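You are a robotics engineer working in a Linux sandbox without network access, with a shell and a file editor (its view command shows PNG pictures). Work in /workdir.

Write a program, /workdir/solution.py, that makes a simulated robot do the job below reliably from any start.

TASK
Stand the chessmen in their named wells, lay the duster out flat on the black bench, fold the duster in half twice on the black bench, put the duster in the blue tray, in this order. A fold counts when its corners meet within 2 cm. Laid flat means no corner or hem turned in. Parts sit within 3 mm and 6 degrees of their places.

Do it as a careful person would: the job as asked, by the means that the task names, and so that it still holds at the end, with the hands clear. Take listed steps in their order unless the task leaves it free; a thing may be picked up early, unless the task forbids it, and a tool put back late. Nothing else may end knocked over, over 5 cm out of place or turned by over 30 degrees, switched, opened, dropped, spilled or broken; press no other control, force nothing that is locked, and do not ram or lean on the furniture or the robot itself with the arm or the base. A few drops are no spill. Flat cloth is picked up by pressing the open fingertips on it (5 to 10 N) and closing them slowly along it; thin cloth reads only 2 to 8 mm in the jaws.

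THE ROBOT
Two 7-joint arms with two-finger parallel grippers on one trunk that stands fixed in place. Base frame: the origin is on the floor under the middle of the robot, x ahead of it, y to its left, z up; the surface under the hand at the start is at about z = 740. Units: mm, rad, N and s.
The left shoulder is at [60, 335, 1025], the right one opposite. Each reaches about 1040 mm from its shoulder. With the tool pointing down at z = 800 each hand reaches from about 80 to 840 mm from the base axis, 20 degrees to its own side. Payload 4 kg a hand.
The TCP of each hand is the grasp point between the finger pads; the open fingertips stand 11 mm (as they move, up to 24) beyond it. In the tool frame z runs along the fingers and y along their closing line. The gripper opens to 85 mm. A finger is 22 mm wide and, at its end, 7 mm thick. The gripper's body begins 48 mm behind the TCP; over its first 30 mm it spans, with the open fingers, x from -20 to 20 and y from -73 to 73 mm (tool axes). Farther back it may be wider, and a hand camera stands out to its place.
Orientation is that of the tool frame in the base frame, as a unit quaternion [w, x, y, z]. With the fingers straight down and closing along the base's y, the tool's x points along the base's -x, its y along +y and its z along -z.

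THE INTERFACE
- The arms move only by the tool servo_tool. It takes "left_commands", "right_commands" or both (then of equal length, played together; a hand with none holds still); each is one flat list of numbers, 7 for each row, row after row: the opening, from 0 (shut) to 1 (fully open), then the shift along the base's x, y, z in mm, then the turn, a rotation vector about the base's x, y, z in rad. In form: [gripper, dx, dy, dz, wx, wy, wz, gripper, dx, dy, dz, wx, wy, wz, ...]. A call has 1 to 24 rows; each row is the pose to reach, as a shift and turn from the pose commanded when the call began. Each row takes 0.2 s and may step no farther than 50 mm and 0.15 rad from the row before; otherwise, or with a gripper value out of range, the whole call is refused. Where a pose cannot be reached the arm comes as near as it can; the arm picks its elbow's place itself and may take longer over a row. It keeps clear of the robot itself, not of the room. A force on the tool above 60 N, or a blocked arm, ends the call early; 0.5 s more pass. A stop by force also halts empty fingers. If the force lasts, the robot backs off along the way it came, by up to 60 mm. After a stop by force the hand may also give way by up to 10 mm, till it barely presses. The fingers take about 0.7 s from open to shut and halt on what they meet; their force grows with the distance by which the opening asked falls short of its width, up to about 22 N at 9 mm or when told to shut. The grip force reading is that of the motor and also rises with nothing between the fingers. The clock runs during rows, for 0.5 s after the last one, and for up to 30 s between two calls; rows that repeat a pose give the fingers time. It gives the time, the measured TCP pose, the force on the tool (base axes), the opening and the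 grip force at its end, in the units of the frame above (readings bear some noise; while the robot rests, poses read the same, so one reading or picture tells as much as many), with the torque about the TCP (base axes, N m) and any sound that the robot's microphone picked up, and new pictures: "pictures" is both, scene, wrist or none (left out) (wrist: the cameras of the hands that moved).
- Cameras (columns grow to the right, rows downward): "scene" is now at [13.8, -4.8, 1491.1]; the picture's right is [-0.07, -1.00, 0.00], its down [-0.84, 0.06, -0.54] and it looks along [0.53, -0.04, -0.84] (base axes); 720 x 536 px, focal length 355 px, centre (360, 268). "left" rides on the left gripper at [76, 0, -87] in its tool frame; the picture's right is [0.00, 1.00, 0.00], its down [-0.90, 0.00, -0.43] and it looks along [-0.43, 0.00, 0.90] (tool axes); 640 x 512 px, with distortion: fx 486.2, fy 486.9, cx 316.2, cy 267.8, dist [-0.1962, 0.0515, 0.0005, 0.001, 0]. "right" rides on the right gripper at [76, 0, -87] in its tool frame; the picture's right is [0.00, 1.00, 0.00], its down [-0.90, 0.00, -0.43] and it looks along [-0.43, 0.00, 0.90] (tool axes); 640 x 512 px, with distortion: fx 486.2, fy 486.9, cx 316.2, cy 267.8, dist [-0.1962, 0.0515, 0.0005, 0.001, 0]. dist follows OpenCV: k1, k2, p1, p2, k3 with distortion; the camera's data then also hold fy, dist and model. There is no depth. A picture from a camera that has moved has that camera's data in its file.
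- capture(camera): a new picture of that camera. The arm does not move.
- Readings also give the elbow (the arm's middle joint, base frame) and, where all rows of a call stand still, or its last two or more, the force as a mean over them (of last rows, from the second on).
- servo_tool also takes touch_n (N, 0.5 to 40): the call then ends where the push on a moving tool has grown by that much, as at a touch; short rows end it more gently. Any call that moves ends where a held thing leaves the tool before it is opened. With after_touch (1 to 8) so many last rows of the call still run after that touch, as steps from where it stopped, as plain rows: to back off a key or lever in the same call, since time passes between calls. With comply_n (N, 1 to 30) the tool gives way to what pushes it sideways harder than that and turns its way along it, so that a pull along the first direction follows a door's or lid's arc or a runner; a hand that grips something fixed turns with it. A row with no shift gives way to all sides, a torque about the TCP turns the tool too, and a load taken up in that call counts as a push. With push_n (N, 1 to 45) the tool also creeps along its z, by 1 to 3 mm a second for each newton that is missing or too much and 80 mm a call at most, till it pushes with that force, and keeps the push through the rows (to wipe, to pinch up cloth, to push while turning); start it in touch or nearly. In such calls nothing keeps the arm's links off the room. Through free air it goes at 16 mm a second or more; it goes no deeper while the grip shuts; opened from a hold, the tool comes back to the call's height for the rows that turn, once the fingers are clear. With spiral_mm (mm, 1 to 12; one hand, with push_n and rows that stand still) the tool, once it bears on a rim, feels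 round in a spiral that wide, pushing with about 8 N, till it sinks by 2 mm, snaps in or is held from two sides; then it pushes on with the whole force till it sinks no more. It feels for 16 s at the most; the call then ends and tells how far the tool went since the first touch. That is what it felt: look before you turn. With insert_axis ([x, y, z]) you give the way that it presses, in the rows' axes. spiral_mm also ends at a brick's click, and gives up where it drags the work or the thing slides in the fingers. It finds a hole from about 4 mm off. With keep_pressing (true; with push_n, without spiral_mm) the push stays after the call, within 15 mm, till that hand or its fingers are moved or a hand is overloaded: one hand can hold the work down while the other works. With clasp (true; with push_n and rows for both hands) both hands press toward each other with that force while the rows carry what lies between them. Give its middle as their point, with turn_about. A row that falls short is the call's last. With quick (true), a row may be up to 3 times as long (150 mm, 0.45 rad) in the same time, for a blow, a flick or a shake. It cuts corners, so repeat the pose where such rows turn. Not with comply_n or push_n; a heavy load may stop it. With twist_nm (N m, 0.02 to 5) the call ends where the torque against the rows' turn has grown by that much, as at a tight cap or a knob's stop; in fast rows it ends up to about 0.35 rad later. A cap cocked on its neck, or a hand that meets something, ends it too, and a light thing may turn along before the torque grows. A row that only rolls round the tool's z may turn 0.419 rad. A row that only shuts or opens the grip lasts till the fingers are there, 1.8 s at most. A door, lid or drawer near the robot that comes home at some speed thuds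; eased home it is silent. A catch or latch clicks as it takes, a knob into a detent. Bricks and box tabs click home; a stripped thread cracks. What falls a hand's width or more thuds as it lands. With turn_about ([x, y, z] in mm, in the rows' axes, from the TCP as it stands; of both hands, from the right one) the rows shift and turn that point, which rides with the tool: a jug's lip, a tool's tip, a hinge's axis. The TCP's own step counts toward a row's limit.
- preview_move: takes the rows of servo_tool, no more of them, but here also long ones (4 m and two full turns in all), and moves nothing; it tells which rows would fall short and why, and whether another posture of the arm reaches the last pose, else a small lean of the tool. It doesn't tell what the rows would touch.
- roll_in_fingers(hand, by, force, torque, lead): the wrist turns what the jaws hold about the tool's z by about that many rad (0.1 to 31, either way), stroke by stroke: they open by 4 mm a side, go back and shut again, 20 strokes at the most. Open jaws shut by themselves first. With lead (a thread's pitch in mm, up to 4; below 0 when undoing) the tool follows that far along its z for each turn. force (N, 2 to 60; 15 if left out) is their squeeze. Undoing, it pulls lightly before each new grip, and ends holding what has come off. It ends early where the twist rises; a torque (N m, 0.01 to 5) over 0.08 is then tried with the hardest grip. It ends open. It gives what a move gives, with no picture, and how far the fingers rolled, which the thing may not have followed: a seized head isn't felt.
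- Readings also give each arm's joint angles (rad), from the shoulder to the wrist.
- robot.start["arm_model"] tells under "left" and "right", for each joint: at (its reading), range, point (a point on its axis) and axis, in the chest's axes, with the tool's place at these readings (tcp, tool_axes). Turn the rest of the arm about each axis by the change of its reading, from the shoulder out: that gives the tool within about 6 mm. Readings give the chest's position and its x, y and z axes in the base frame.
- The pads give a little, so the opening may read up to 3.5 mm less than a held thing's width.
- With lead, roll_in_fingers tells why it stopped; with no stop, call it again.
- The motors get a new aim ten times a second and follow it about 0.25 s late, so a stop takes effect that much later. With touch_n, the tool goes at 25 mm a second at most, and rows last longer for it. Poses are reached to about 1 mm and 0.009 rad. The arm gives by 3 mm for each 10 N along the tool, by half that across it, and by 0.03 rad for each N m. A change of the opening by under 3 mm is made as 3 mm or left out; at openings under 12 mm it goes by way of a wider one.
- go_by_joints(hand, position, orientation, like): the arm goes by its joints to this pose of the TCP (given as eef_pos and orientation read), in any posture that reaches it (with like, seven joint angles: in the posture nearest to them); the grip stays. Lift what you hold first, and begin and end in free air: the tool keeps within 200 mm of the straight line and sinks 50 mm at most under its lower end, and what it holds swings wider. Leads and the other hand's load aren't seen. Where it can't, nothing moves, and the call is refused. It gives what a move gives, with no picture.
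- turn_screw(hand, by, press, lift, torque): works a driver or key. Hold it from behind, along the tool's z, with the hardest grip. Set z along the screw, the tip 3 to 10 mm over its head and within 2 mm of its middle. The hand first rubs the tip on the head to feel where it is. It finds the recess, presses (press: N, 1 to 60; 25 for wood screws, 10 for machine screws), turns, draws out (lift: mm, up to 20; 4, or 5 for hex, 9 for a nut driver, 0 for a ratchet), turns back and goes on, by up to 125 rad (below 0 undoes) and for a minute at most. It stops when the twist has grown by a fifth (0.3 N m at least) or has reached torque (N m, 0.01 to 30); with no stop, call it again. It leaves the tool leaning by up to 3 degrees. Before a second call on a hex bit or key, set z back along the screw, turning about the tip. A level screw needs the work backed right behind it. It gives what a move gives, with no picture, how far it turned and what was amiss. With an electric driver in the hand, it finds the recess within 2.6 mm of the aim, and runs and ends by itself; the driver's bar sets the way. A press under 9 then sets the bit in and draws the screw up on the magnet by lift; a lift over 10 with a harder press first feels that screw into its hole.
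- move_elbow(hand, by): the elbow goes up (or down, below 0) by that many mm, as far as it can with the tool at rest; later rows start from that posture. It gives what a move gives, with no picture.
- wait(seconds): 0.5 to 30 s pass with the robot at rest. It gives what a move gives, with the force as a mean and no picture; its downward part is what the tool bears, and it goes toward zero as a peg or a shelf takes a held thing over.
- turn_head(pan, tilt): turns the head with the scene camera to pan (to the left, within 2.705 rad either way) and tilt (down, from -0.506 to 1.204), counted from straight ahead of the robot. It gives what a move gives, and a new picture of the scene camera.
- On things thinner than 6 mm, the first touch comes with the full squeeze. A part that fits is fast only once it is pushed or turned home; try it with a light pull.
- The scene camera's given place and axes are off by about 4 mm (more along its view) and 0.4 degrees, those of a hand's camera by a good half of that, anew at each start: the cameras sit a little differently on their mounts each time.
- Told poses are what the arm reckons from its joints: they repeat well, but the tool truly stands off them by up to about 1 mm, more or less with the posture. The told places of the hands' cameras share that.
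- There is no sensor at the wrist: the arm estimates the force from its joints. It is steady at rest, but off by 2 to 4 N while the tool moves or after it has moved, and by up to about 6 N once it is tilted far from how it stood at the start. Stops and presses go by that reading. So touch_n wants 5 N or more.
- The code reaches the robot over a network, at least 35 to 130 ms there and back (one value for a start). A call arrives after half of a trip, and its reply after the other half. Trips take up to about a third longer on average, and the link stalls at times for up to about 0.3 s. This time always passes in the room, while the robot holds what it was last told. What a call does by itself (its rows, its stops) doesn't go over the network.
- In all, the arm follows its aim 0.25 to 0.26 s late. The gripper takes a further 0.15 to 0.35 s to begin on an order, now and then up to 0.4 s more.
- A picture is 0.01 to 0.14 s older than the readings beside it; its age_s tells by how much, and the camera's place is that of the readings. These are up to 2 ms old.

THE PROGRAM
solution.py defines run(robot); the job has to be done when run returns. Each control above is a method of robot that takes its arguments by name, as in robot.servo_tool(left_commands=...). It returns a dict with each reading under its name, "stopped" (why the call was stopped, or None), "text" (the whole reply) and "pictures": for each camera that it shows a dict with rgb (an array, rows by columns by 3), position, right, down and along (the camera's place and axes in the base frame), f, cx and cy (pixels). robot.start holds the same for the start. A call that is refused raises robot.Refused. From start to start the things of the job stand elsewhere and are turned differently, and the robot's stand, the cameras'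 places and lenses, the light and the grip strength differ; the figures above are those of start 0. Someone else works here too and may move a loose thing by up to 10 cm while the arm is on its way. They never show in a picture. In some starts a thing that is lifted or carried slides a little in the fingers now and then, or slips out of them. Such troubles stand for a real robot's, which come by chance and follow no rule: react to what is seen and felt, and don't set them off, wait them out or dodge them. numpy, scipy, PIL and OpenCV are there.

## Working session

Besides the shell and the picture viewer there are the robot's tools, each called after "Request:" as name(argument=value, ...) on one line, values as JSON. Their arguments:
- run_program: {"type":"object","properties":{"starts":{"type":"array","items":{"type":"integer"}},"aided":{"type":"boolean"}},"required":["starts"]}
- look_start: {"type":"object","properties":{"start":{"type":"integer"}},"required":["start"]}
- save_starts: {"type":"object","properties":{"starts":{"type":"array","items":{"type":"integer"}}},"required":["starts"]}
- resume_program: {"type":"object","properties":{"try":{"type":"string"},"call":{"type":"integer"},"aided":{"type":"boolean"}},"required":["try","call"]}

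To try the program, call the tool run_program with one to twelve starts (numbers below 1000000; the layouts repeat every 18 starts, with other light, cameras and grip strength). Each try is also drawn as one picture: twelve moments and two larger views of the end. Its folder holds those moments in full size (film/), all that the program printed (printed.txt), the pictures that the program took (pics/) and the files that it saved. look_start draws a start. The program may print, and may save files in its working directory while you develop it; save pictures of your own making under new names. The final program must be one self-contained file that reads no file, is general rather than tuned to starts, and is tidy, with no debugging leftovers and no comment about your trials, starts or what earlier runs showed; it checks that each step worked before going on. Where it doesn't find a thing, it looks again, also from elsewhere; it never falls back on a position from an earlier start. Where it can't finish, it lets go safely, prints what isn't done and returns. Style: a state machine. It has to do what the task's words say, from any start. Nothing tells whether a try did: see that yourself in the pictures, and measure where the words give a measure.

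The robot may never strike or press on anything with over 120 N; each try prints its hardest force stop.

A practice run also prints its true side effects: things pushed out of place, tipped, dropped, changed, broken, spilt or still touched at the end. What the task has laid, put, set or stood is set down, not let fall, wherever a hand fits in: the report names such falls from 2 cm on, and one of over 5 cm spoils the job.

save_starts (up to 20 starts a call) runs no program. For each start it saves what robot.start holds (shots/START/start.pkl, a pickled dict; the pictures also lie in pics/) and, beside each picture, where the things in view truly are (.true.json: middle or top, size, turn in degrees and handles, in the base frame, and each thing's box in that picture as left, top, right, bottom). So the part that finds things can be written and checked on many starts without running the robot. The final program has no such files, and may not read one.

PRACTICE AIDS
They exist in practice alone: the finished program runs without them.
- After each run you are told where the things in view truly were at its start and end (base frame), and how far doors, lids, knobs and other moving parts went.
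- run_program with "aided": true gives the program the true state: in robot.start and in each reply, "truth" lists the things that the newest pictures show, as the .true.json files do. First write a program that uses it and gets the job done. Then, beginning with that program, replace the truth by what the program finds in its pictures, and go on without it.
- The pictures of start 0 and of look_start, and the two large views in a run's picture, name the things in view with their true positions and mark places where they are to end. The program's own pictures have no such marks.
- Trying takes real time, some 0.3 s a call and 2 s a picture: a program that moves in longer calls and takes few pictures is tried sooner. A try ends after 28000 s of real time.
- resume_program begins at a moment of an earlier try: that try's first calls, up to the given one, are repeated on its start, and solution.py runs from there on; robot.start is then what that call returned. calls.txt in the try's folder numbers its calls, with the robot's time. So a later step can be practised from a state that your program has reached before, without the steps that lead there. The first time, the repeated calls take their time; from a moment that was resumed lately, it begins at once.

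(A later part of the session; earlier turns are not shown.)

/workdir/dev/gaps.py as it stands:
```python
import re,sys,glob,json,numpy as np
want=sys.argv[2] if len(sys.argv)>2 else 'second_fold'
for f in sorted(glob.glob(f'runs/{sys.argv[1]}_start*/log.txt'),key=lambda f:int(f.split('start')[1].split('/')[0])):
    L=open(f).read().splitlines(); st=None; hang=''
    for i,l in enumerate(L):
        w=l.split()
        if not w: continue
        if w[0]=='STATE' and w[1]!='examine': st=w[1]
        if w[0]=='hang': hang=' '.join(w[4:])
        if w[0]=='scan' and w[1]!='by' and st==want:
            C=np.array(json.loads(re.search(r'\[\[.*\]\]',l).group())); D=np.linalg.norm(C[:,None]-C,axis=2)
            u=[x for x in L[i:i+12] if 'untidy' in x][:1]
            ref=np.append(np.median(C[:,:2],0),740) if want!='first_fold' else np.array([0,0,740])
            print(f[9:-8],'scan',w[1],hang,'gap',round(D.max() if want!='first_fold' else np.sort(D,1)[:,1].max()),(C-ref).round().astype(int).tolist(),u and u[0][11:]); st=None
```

```bash
cd /workdir && python3 dev/gaps.py 062 second_fold; echo; python3 dev/gaps.py 062 square_up; echo; python3 dev/gaps.py 062 put_in_tray; echo;  python3 dev/gaps.py 062 first_fold
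```

```text
start21 scan 13 [502.5, -53.0] 0 0.2 -4 gap 12 [[6, 2, 2], [-2, 1, 2], [0, -1, 9], [0, -6, 10]] [0.38, 0.31, 0.52, 0.74, 0.64, 0.76, 0.08, 0.85, 0.78] [149.7, 142.0, 140.2, 149.3]
start21 scan 38 [502.5, -53.0] 0 0.2 0 gap 15 [[0, 0, 1], [-2, -2, 1], [0, 0, 8], [12, 4, 1]] [0.46, 0.15, 0.46, 0.71, 0.3, 0.23, -0.08, 0.43, 0.35] [145.6, 143.4, 146.3, 150.4]
start26 scan 10 [564.5, -46.0] 0 0.2 16 gap 13 [[-4, 4, 2], [0, -3, 1], [6, -5, 1], [0, 3, 4]] [0.27, 0.22, 0.29, 0.23, 0.45, 0.6, 0.14, 0.81, 1.06] [142.2, 142.1, 148.8, 144.2]
start31 scan 8 [540.5, -47.0] 0 0.2 0 gap 11 [[0, -5, 2], [0, 1, 2], [0, -1, 2], [8, 3, 1]] [0.3, 0.16, 0.16, 0.17, 0.27, 0.38, -0.07, 0.32, 0.41] [149.1, 146.6, 143.2, 146.0]
start36 scan 46 [489.8, -113.6] -12 0.2 2 gap 17 [[2, 0, 12], [-3, 4, 2], [-2, 0, 1], [13, -4, 1]] [0.48, 0.16, 0.4, 0.67, 0.35, 0.38, -0.08, 0.9, 0.59] [146.9, 143.3, 145.5, 150.6]
start37 scan 10 [514.5, 44.0] 0 0.2 0 gap 11 [[0, 2, 4], [8, 2, 1], [-1, -2, 6], [0, -4, 5]] [0.58, 0.18, 0.23, 0.42, 0.27, 0.24, -0.13, 0.41, 0.37] [147.0, 142.9, 145.9, 151.4]
start38 scan 12 [524.5, 30.0] 0 0.2 3 gap 20 [[0, 5, 6], [16, -1, 1], [0, 1, 6], [-4, -1, 6]] [0.58, 0.2, 0.46, 0.73, 0.35, 0.59, -0.16, 0.6, 0.61] [146.1, 142.4, 149.9, 151.4]
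start48 scan 16 [420.5, -66.0] 0 0.2 1 gap 54 [[0, 10, 1], [-6, -2, 2], [0, 2, 9], [32, -34, 1]] [0.7, 0.39, 0.86, 0.67, 0.56, 0.45, -0.11, 1.05, 0.84] [146.1, 138.8, 150.2, 152.5]
start48 scan 31 [420.5, -66.0] 0 0.2 1 gap 12 [[-6, -1, 3], [0, -4, 4], [4, 5, 1], [0, 1, 3]] [0.61, 0.26, 0.72, 1.09, 0.42, 0.37, -0.17, 0.76, 0.72] [146.0, 141.3, 151.7, 150.5]
start52 scan 10 [520.5, -31.0] 0 0.2 -16 gap 14 [[8, -4, 1], [-1, 0, 3], [-5, 2, 2], [1, 0, 1]] [0.4, 0.22, 0.63, 0.88, 0.29, 0.36, 0.03, 0.83, 0.49] [149.9, 144.1, 142.1, 147.1]
start58 scan 10 [492.5, -47.0] 0 0.2 0 gap 21 [[-8, 1, 7], [8, -1, 15], [7, 4, 1], [-7, -1, 1]] [0.27, 0.25, 0.77, 0.83, 0.19, 0.63, -0.0, 1.24, 0.55] [148.8, 141.6, 146.1, 147.4]
start58 scan 27 [492.5, -47.0] 0 0.2 0 gap 58 [[-36, -27, 1], [0, 1, 1], [0, 2, 4], [16, -1, 1]] [3.5, 0.38, 3.87, 5.44, 1.3, 0.76, -0.37, 1.26, 0.65] [142.6, 138.9, 176.2, 152.1]
start58 scan 39 [492.5, -47.0] 0 0.2 1 gap 9 [[-2, 2, 1], [-2, -4, 1], [6, 0, 1], [2, 0, 4]] [0.49, 0.23, 0.3, 0.23, 0.51, 0.28, -0.12, 0.62, 0.43] [146.3, 141.9, 150.6, 149.2]
start61 scan 11 [528.5, -40.0] 0 0.2 3 gap 19 [[-1, 2, 1], [17, -2, 1], [0, -2, 10], [0, 4, 7]] [0.15, 0.18, 0.32, 0.53, 0.32, 0.73, 0.04, 0.44, 0.43] [144.3, 147.8, 147.2, 143.0]
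start64 scan 11 [564.5, -5.0] 0 0.2 -1 gap 20 [[-4, -1, 1], [6, 17, 1], [2, 1, 2], [-2, -1, 1]] [0.02, 0.24, 0.23, 0.15, 0.22, 0.72, 0.04, 0.39, 0.71] [141.7, 146.5, 146.7, 146.1]

start21 scan 14 [502.5, -31.0] 0 0.2 0 gap 23 [[2, 2, 2], [-2, 0, 2], [4, 0, 14], [-2, -20, 10]] [0.43, 0.12, 0.42, 0.56, 0.29, 0.86, -0.16, 1.02, 0.98] [149.4, 145.8, 144.1, 150.2]
start21 scan 15 [502.5, -31.0] 0 0.2 3 gap 11 [[0, 2, 2], [-2, 0, 2], [2, 0, 11], [0, -4, 11]] [0.25, 0.01, 0.26, 0.43, 0.17, 0.37, -0.21, 0.78, 0.54] [148.4, 147.5, 146.3, 148.6]
start26 scan 11 [564.5, -74.0] 0 0.2 12 gap 12 [[0, 2, 3], [0, -2, 1], [4, 4, 1], [-2, -6, 3]] [0.45, 0.29, 0.41, 0.67, 0.3, 0.36, -0.02, 0.47, 0.48] [147.3, 145.0, 140.8, 150.3]
start31 scan 9 [540.5, -69.0] 0 0.2 -9 gap 9 [[0, -6, 3], [0, 2, 2], [0, -2, 2], [2, 4, 1]] [0.28, 0.19, 0.15, 0.19, 0.18, 0.19, -0.04, 0.43, 0.38] [148.8, 145.9, 142.7, 145.3]
start38 scan 13 [474.5, 52.0] 0 0.2 8 gap 15 [[2, 8, 6], [0, -6, 1], [0, 0, 8], [0, 0, 7]] [0.74, 0.09, 0.28, 0.39, 0.22, 0.54, -0.16, 1.05, 0.63] [146.7, 144.7, 145.0, 152.8]
start38 scan 14 [474.5, 52.0] 0 0.2 0 gap 13 [[0, 4, 7], [0, -8, 1], [2, 0, 8], [-1, 0, 8]] [0.27, 0.07, 0.23, 0.4, 0.2, 0.52, -0.18, 0.84, 0.49] [145.1, 148.0, 148.1, 148.8]
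start48 scan 18 [484.4, -106.1] -12 0.2 -3 gap 202 [[10, -16, 1], [-75, -54, 1], [88, 64, 8], [-10, 16, 1]] [10.68, 0.31, 7.07, 3.62, 1.94, 1.57, -1.64, 3.59, 3.12] [152.1, 237.3, 140.3, 205.1]
start48 scan 32 [470.5, -94.0] 0 0.2 16 gap 47 [[-2, -2, 6], [-1, -40, 6], [5, 6, 1], [1, 2, 5]] [0.31, 0.39, 0.69, 1.13, 0.26, 1.26, 0.04, 2.31, 1.96] [146.4, 138.6, 147.8, 149.1]
start52 scan 11 [520.5, -53.0] 0 0.2 -11 gap 6 [[2, -4, 1], [0, 0, 3], [0, 0, 2], [0, 2, 1]] [0.0, 0.29, 0.31, 0.32, 0.19, 0.31, 0.09, 0.53, 0.38] [146.5, 140.8, 146.1, 146.3]
start58 scan 13 [492.5, -25.0] 0 0.2 2 gap 45 [[0, -2, 8], [40, 0, 17], [-2, 0, 1], [0, 2, 1]] [1.83, 0.3, 0.41, 0.66, 0.96, 0.96, -0.25, 1.23, 0.71] [148.8, 143.0, 140.4, 162.1]
start61 scan 12 [528.5, -62.0] 0 0.2 -9 gap 21 [[0, -5, 1], [0, 15, 1], [1, -4, 9], [-3, 4, 7]] [0.2, 0.19, 0.32, 0.49, 0.44, 1.14, -0.02, 0.59, 0.71] [144.8, 148.0, 148.2, 142.7]
start61 scan 13 [528.5, -62.0] 0 0.2 -2 gap 15 [[0, -7, 1], [0, 6, 1], [0, -5, 11], [-4, 5, 9]] [0.15, 0.14, 0.36, 0.52, 0.28, 0.68, -0.09, 0.56, 0.49] [147.8, 147.1, 147.8, 143.7]
start64 scan 12 [564.5, -27.0] 0 0 -9 gap 13 [[0, -8, 1], [1, 5, 1], [0, 1, 3], [-2, -1, 2]] [0.72, 0.08, 0.29, 0.49, 0.18, 0.42, -0.17, 0.47, 0.38] [152.6, 145.0, 145.5, 145.2]

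start21 scan 16 [495.6, -357.0] 0 0.1 2 gap 14 [[2, 3, 6], [-2, 0, 6], [2, 0, 14], [-3, -8, 13]] [0.33, 0.15, 0.39, 0.62, 0.21, 0.56, -0.15, 1.14, 0.64] [149.2, 147.2, 143.5, 149.3]
start21 scan 17 [495.3, -357.3] 0 0.1 2 gap 15 [[2, 2, 6], [-2, 0, 6], [3, 0, 16], [-4, -9, 14]] [0.43, 0.19, 0.49, 0.8, 0.17, 0.58, -0.15, 1.26, 0.69] [148.5, 148.0, 142.7, 150.1]
start21 scan 18 [491.6, -358.4] 1 0.1 4 gap 12 [[3, 4, 6], [-2, -2, 6], [2, 2, 14], [-2, -6, 13]] [0.49, 0.1, 0.51, 0.78, 0.21, 0.51, -0.22, 1.14, 0.62] [148.8, 148.1, 144.6, 150.7]
start21 scan 39 [491.6, -358.1] 1 0.1 10 gap 20 [[-1, 0, 6], [-4, -10, 7], [1, 8, 7], [1, 0, 5]] [1.21, 0.28, 0.56, 0.91, 0.49, 0.6, -0.09, 1.17, 0.94] [156.8, 144.6, 140.9, 145.7]
start21 scan 40 [491.4, -358.1] 1 0.1 1 gap 16 [[-2, 1, 5], [-5, -3, 6], [3, 11, 8], [2, -1, 5]] [1.53, 0.23, 1.0, 1.42, 0.48, 0.47, -0.19, 0.66, 0.43] [159.5, 143.6, 141.9, 147.3]
start26 scan 12 [595.4, -357.2] 0 0.1 1 gap 17 [[1, 2, 7], [-1, -2, 5], [4, 4, 5], [-6, -10, 6]] [0.27, 0.28, 0.76, 1.12, 0.42, 0.49, 0.08, 0.5, 0.56] [145.6, 145.2, 140.9, 148.8]
start26 scan 13 [595.5, -357.3] 0 0.1 1 gap 17 [[1, 4, 7], [-1, -4, 5], [5, 4, 5], [-6, -10, 6]] [0.23, 0.25, 0.77, 1.1, 0.44, 0.54, 0.13, 0.45, 0.59] [145.2, 143.7, 141.5, 148.5]
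start26 scan 14 [595.3, -357.5] 0 0.1 2 gap 15 [[2, 4, 7], [-2, -4, 5], [4, 4, 5], [-4, -8, 6]] [0.29, 0.25, 0.68, 0.94, 0.48, 0.55, 0.03, 0.47, 0.64] [147.1, 144.8, 141.5, 149.0]
start31 scan 10 [544.2, -350.8] 0 0.1 -3 gap 9 [[0, -5, 7], [0, 2, 6], [0, -2, 6], [4, 3, 5]] [0.39, 0.2, 0.16, 0.18, 0.22, 0.27, -0.08, 0.31, 0.27] [149.8, 146.0, 142.5, 146.7]
start37 scan 11 [494.1, -258.6] 0 0.1 5 gap 7 [[0, 4, 7], [2, -2, 5], [-2, 2, 10], [0, -2, 9]] [0.5, 0.12, 0.31, 0.5, 0.16, 0.2, -0.08, 0.45, 0.29] [146.0, 144.5, 144.1, 150.8]
start38 scan 15 [494.9, -259.5] 0 0.1 4 gap 12 [[0, 4, 11], [4, -6, 5], [0, 0, 12], [-2, 0, 11]] [0.08, 0.06, 0.37, 0.5, 0.08, 0.54, -0.03, 0.76, 0.48] [145.3, 146.3, 145.2, 147.2]
start52 scan 12 [543.7, -501.9] 0 0.1 -1 gap 9 [[4, -4, 5], [0, 0, 7], [0, 0, 6], [0, 4, 5]] [0.07, 0.25, 0.59, 0.41, 0.23, 0.27, 0.11, 0.51, 0.35] [147.1, 141.5, 144.1, 147.0]
start58 scan 40 [493.6, -307.4] 0 0.1 7 gap 68 [[-6, 0, 8], [-4, 0, 5], [4, 10, 5], [18, -56, 8]] [0.52, 0.6, 1.2, 1.73, 0.56, 1.31, 0.22, 3.02, 1.77] [150.9, 145.6, 134.5, 146.0]
start61 scan 14 [545.6, -449.5] 0 0.1 -1 gap 12 [[0, -6, 6], [2, 4, 5], [0, -4, 13], [-4, 4, 11]] [0.01, 0.2, 0.46, 0.7, 0.33, 0.78, 0.06, 0.43, 0.49] [146.6, 146.5, 145.0, 142.5]
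start64 scan 13 [593.6, -351.6] 0 0.1 0 gap 10 [[-2, -4, 5], [2, 6, 5], [0, 2, 7], [0, -2, 6]] [0.06, 0.06, 0.15, 0.13, 0.16, 0.23, -0.03, 0.39, 0.32] [147.0, 145.3, 145.2, 145.5]

start21 scan 12 [452.0, -181.5] -90 0.1 0 gap 5 [[591, -53, 2], [593, -57, 1], [300, -82, 6], [300, -78, 7]] [0.19, 0.18, 0.68, 0.69, 0.23, 0.56, -0.09] [144.5, 294.7, 147.1, 295.4]
start21 scan 37 [452.0, -181.5] -90 0.1 2 gap 9 [[600, -58, 4], [306, -59, 1], [306, -54, 4], [599, -50, 7]] [0.32, 0.2, 0.34, 0.46, 0.16, 0.59, -0.13] [145.4, 297.1, 144.3, 294.2]
start26 scan 9 [534.7, -153.8] -105 0.1 73 gap 8 [[424, 5, 1], [710, -74, 1], [714, -69, 6], [431, 9, 1]] [0.41, 0.28, 0.5, 0.61, 0.28, 0.33, -0.06] [293.2, 145.0, 298.3, 143.4]
start31 scan 7 [490.0, 31.5] 90 0.5 2 gap 5 [[341, -99, 1], [343, -94, 1], [636, -97, 1], [633, -95, 2]] [0.14, 0.1, 0.25, 0.3, 0.21, 0.42, -0.19] [147.5, 294.8, 145.4, 293.4]
start36 scan 45 [491.1, -59.2] 75 0.5 -15 gap 16 [[317, -145, 5], [317, -146, 1], [602, -220, 1], [596, -214, 14]] [0.03, 0.18, 0.62, 0.74, 0.31, 0.37, -0.04] [293.1, 145.1, 291.0, 146.9]
start37 scan 9 [464.0, -34.5] -90 0.5 0 gap 6 [[613, 94, 1], [609, 96, 5], [317, 94, 4], [320, 93, 3]] [0.12, 0.1, 0.19, 0.27, 0.1, 0.68, -0.19] [146.9, 294.3, 145.4, 294.6]
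start38 scan 11 [474.0, -48.5] -90 0.5 1 gap 11 [[623, 75, 1], [623, 70, 11], [329, 79, 2], [328, 80, 1]] [0.38, 0.13, 0.62, 0.59, 0.47, 0.56, -0.02] [292.2, 145.2, 297.9, 145.0]
start48 scan 15 [455.0, -244.5] -90 0.1 2 gap 8 [[606, -121, 2], [312, -120, 1], [308, -115, 6], [603, -115, 3]] [0.38, 0.12, 0.38, 0.5, 0.2, 0.5, -0.25] [145.2, 296.5, 145.8, 297.9]
start48 scan 30 [455.0, -244.5] -90 0.1 1 gap 6 [[307, -120, 1], [311, -116, 1], [606, -115, 3], [603, -120, 1]] [0.46, 0.39, 0.29, 0.39, 0.23, 0.42, -0.16] [299.0, 144.9, 298.5, 142.2]
start52 scan 9 [476.5, -20.0] 105 0.5 -74 gap 7 [[652, -106, 1], [365, -180, 1], [361, -176, 1], [646, -103, 1]] [0.19, 0.43, 0.54, 0.5, 0.27, 0.43, -0.04] [141.8, 295.0, 149.0, 294.6]
start58 scan 9 [477.0, -125.5] -90 0.1 0 gap 12 [[326, -3, 5], [335, -1, 13], [622, 2, 2], [623, 2, 1]] [0.15, 0.21, 0.67, 0.83, 0.04, 0.35, -0.03] [144.1, 294.9, 145.0, 294.6]
start58 scan 26 [477.0, -125.5] -90 0.1 1 gap 5 [[627, -1, 4], [329, 2, 1], [330, 4, 4], [625, 4, 4]] [0.29, 0.14, 0.23, 0.3, 0.14, 0.4, -0.24] [147.2, 294.5, 145.0, 296.8]
start58 scan 38 [477.0, -125.5] -90 0.3 -1 gap 6 [[328, 2, 1], [624, -2, 1], [628, 2, 1], [331, 3, 4]] [0.37, 0.41, 0.4, 0.47, 0.37, 0.4, -0.16] [288.5, 148.0, 297.8, 145.4]
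start60 scan 14 [465.5, -27.0] 75 0.5 74 gap 23 [[287, -113, 6], [567, -186, 11], [585, -174, 4], [297, -116, 1]] [0.59, 0.25, 1.18, 1.35, 0.32, 0.43, -0.11] [300.7, 143.7, 294.3, 145.3]
start61 scan 10 [478.0, 38.5] 90 0.5 -1 gap 8 [[624, -92, 1], [617, -92, 4], [321, -75, 7], [327, -76, 5]] [0.63, 0.12, 0.78, 0.8, 0.36, 0.48, -0.24] [301.2, 147.7, 293.0, 145.2]
start64 scan 10 [514.0, 73.5] 90 0.3 -2 gap 5 [[664, -51, 1], [663, -56, 1], [370, -52, 2], [370, -54, 1]] [0.38, -0.07, 0.35, 0.45, 0.28, 0.32, -0.4] [294.4, 148.2, 298.0, 147.3]
```

```bash
cd /workdir && python3 dev/seq2.py 062_start60:2-34 && ls runs/062_start60 | head -80 | tr '\n' ' '
```

```text
calls.txt film film.png log.txt pics printed.txt scan00.pkl scan00.png scan01.pkl scan01.png scan02.pkl scan02.png scan03.pkl scan03.png scan04.pkl scan04.png scan05.pkl scan05.png scan06.pkl scan06.png scan07.pkl scan07.png scan08.pkl scan08.png scan09.pkl scan09.png scan10.pkl scan10.png scan11.pkl scan11.png scan12.pkl scan12.png scan13.pkl scan13.png scan14.pkl scan14.png scan15.pkl scan15.png scan16.pkl scan16.png scan17.pkl scan17.png scan18.pkl scan18.png scan19.pkl scan19.png scan20.pkl scan20.png scan21.pkl scan21.png scan22.pkl scan22.png scan23.pkl scan23.png scan24.pkl scan24.png scan25.pkl scan25.png scan26.pkl scan26.png scan27.pkl scan27.png scan28.pkl scan28.png scan29.pkl scan29.png scan30.pkl scan30.png scan31.pkl scan31.png scan32.pkl scan32.png scan33.pkl scan33.png scan34.pkl scan34.png scan35.pkl scan35.png scan36.pkl scan36.png 
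```

View /workdir/pics/m.png

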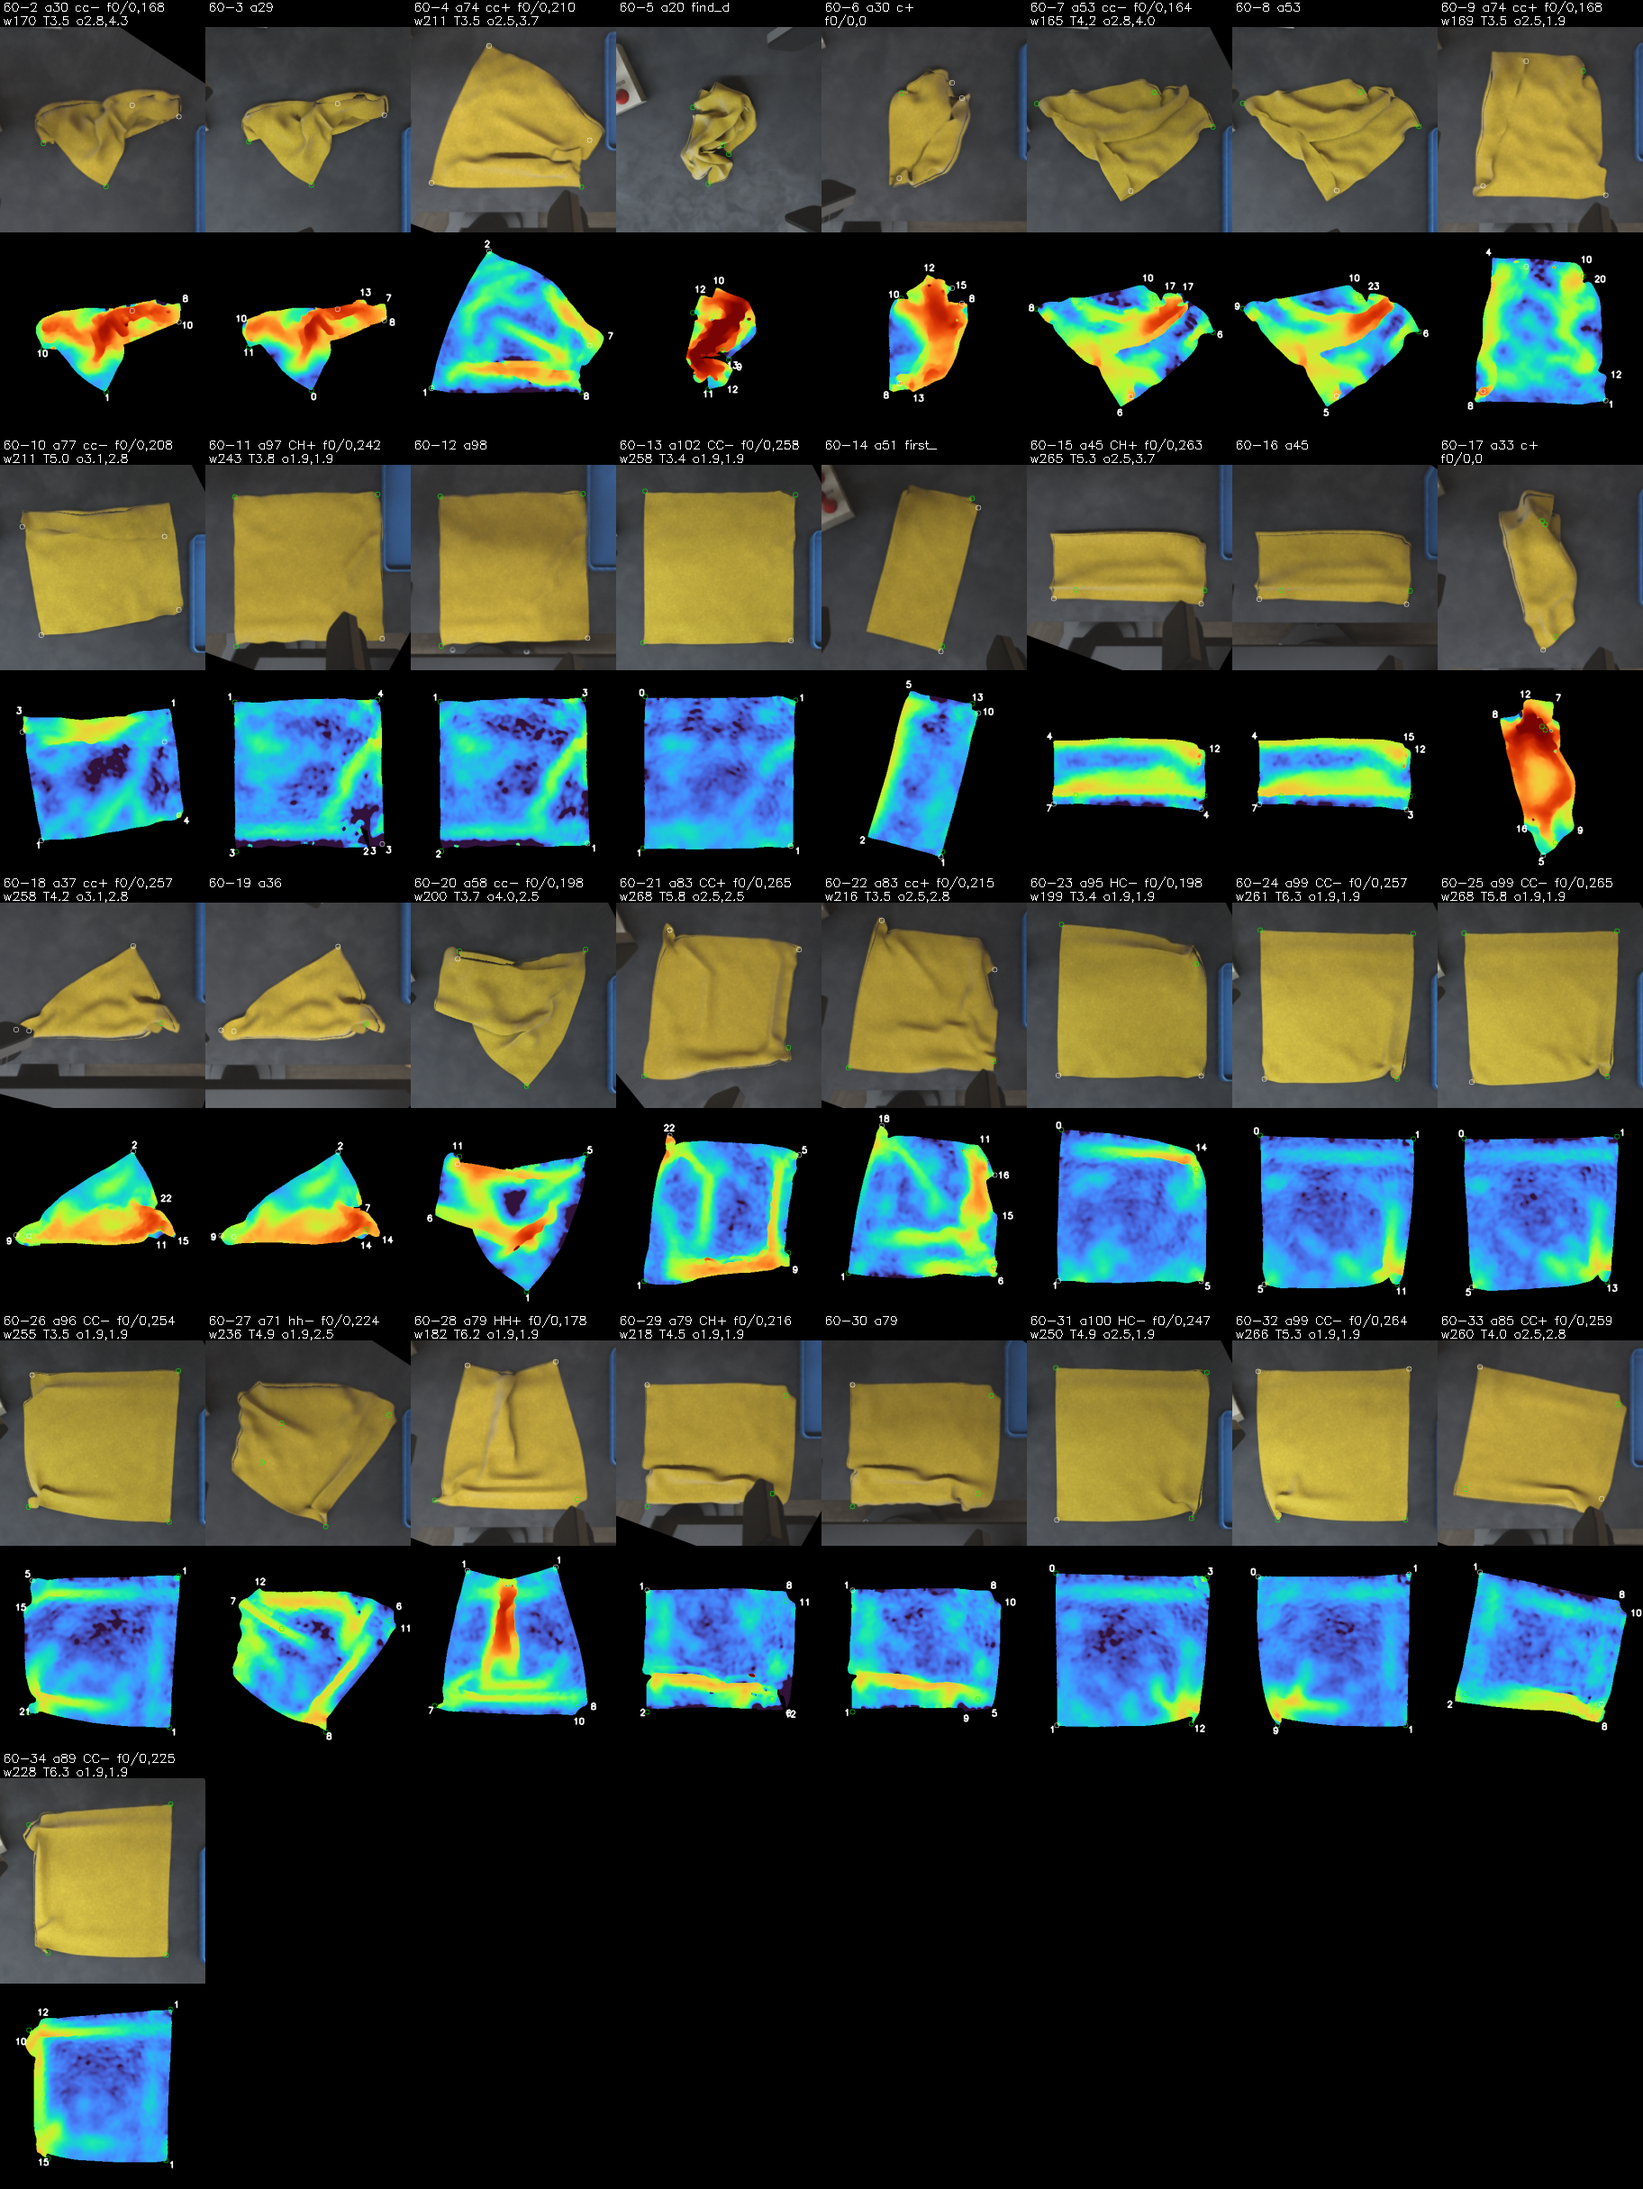

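```bash
cd /workdir && python3 dev/seq2.py 062_start36:2-25 && sed -n 470,500p runs/062_start36/log.txt | cut -c1-200; sed -n 728,739p runs/062_start36/trace.txt | cut -c1-260
```

```text
   tip [582.5, -303.8] 0.54 [-0.07, 0.0, 0.27, 0.83, 1.64] true
   tip [292.4, -298.7] 2.69 [0.06, 1.57, 0.68, 1.99, 3.7] 
   tip [572.3, -11.7] 3.59 [0.12, 0.0, 0.2, 3.6, 10.77] true
   tip [297.1, -18.0] 4.47 [0.2, 2.91, 0.83, 2.88, 3.24] 
  untidy 0 [0.46, 1.19, 0.69, 1.13, 0.6, 1.17, 1.86] [287.1, 294.3, 298.1, 279.9]
STATE spread t 1255.6 rt 2991.22
 spread -0.39 1.31 CC- ([582.0, -304.0], 0.5) ([572.0, -12.0], 3.6)
  elbow right [319.0, -447.0, 1336.0] [299.0, -347.2, 1370.0] [296.4, -314.0, 1372.7]
  moved? 0.0 115417
  pinched left [535.3, -27.7] 48 2.1
  pinched right [543.9, -292.0] 48 2.3
  stretched 270.5 5.0 2.1 2.3
  fit in 0/0 268.0 268.0 False
STATE examine t 1308.0 rt 3146.18
scan by right 0.71
scan 23 area 0.93 floor -0.8 true 0.92 [[540.0, -5.0, 741.0], [577.0, -287.0, 744.0], [286.0, -296.0, 749.0], [290.0, -12.0, 752.0]] t 1317.6 rt 3163.46
   tip [576.7, -285.7] 0.66 [-0.03, 0.0, 0.12, 1.68, 2.06] true
   tip [285.0, -295.6] 2.5 [0.03, 1.4, 0.69, 1.97, 3.64] 
   tip [289.6, -9.5] 3.26 [0.21, 1.94, 0.66, 1.83, 3.11] 
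   tip [537.8, -1.7] 3.92 [-0.12, 0.0, 0.27, 7.18, 6.39] true
  untidy 0 [0.59, 6.17, 3.91, 1.44, 2.31, 1.55, 9.76] [292.4, 295.4, 299.5, 225.1]
STATE spread t 1317.6 rt 3163.65
 spread 7.23 1.74 CC- ([538.0, -2.0], 3.9) ([290.0, -10.0], 3.3)
  moved? 0.0 132159
  pinched left [307.4, -45.6] 48 2.1
  pinched right [523.3, -39.3] 48 3.9
short left [292.8, -23.4, 1072.9] [331.3, -43.4, 1089.0] [-0.1, 0.1, -55.8] [0.8, 0.3, -0.3, 1.4, 0.1, 1.4, -0.5] stopped in row 13 (right hand): the force on the tool passed its limit at 60 N (the re
SETBACK Setback('the left hand did not arrive: stopped in row 13 (right hand): the force on the tool passed its limit at 60 N (the readings are from after the stop); the commanded pose is now the meas
short left [306.8, -27.8, 1073.8] [286.3, -45.5, 794.0] [-0.2, 0.1, -0.2] [0.8, 0.3, -0.3, 1.4, 0.1, 1.4, -0.5] stopped in row 3 (right hand): the force on the tool passed its limit at 60 N (the readi
Letting go on the spot: the left hand did not arrive: stopped in row 3 (right hand): the force on the tool passed its limit at 60 N (the readings are from after the stop); the commanded pose is now th
STATE find_duster t 1371.1 rt 3361.13
728 1317.6 capture camera=right |l 450.0 380.3 999.3 F -0.4 -1.2 1.1 o 48.4 q -0.0 0.1 0.1 1.9 -0.0 0.9 0.1 |r 286.8 -204.5 1067.4 F 1.6 1.4 0.8 o 84.8 q 0.0 -0.5 -0.0 2.3 -0.4 0.9 1.1 
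729 1327.1 servo_t |l 449.9 380.3 999.3 F -0.2 -1.2 1.6 o 48.4 q -0.0 0.1 0.1 1.9 -0.0 0.9 0.0 |r 523.8 -39.6 871.0 F 1.8 1.7 1.0 o 48.1 q 0.4 0.7 -0.2 1.4 0.2 1.1 -0.6 
730 1330.6 servo_t |l 308.1 -45.5 872.2 F 0.5 -0.2 1.9 o 48.4 q 0.9 0.5 -0.2 1.7 0.1 0.9 -1.1 |r 523.7 -39.9 870.9 F 2.0 2.1 0.8 o 48.1 q 0.4 0.7 -0.2 1.4 0.2 1.0 -0.6 
731 1330.6 capture camera=left |l 308.1 -45.5 872.2 F 0.5 -0.2 1.9 o 48.4 q 0.9 0.5 -0.2 1.7 0.1 0.9 -1.1 |r 523.7 -39.9 870.9 F 2.0 2.1 0.8 o 48.1 q 0.4 0.7 -0.2 1.4 0.2 1.0 -0.6 
732 1332.0 servo_t |l 307.8 -45.7 795.5 F -0.2 0.8 1.3 o 48.4 q 0.9 0.7 -0.1 1.8 0.1 0.7 -1.2 |r 523.8 -38.9 794.9 F 0.7 2.2 1.1 o 48.1 q 0.4 0.8 -0.2 1.4 0.2 0.9 -0.7 
733 1333.9 servo_t |l 306.3 -45.7 766.8 F 0.9 -0.1 2.3 o 48.4 q 0.9 0.7 -0.1 1.8 0.2 0.6 -1.2 |r 523.0 -39.4 767.4 F 1.2 2.7 1.8 o 48.1 q 0.5 0.9 -0.2 1.5 0.2 0.8 -0.7 
734 1336.1 servo_t push_n=7.0 |l 306.6 -46.1 762.2 F 0.1 1.1 6.7 o 48.9 q 0.9 0.7 -0.1 1.8 0.2 0.6 -1.2 |r 523.4 -39.1 763.4 F 0.4 1.9 7.9 o 48.4 q 0.5 0.9 -0.2 1.5 0.2 0.8 -0.7 
735 1346.4 servo_t push_n=7.0 |l 307.4 -46.1 765.2 F -0.8 0.4 7.1 o 2.1 q 0.9 0.7 -0.1 1.8 0.2 0.6 -1.2 |r 524.2 -38.2 766.2 F 1.9 2.9 6.1 o 3.9 q 0.5 0.9 -0.2 1.5 0.2 0.8 -0.7 
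736 1348.5 servo_t |l 306.5 -45.8 792.6 F -0.5 -1.7 1.7 o 2.1 q 0.9 0.7 -0.1 1.8 0.1 0.6 -1.2 |r 523.9 -42.0 791.2 F 2.9 -3.2 0.0 o 3.9 q 0.4 0.8 -0.2 1.5 0.2 0.9 -0.7 
737 1351.5 servo_t |l 292.8 -23.4 1072.9 F 0.9 -0.3 3.7 o 2.1 q 0.8 0.3 -0.3 1.4 0.1 1.4 -0.5 |r 471.9 -142.5 1075.1 F 1.4 1.7 1.5 o 4.4 q 0.4 0.3 -0.1 1.4 0.0 1.4 -1.0 stopped in row 13 (right hand): the force on the tool passed its limit
738 1352.7 servo_t |l 306.8 -27.8 1073.8 F 1.1 0.2 0.5 o 2.1 q 0.8 0.3 -0.3 1.4 0.1 1.4 -0.5 |r 480.9 -146.9 1074.2 F 1.4 0.7 2.2 o 3.9 q 0.4 0.4 -0.1 1.3 0.0 1.5 -1.0 stopped in row 3 (right hand): the force on the tool passed its limit 
739 1365.6 servo_t touch_n=7 |l 305.5 -27.2 778.4 F 0.4 -1.6 1.6 o 2.1 q 0.8 0.7 -0.2 1.9 0.2 0.6 -0.6 |r 482.6 -146.3 782.9 F 0.1 0.7 1.4 o 3.9 q 0.4 0.7 -0.0 1.8 0.0 0.6 -1.0 stopped in row 24 (right hand): the force on the tool changed by as mu
```

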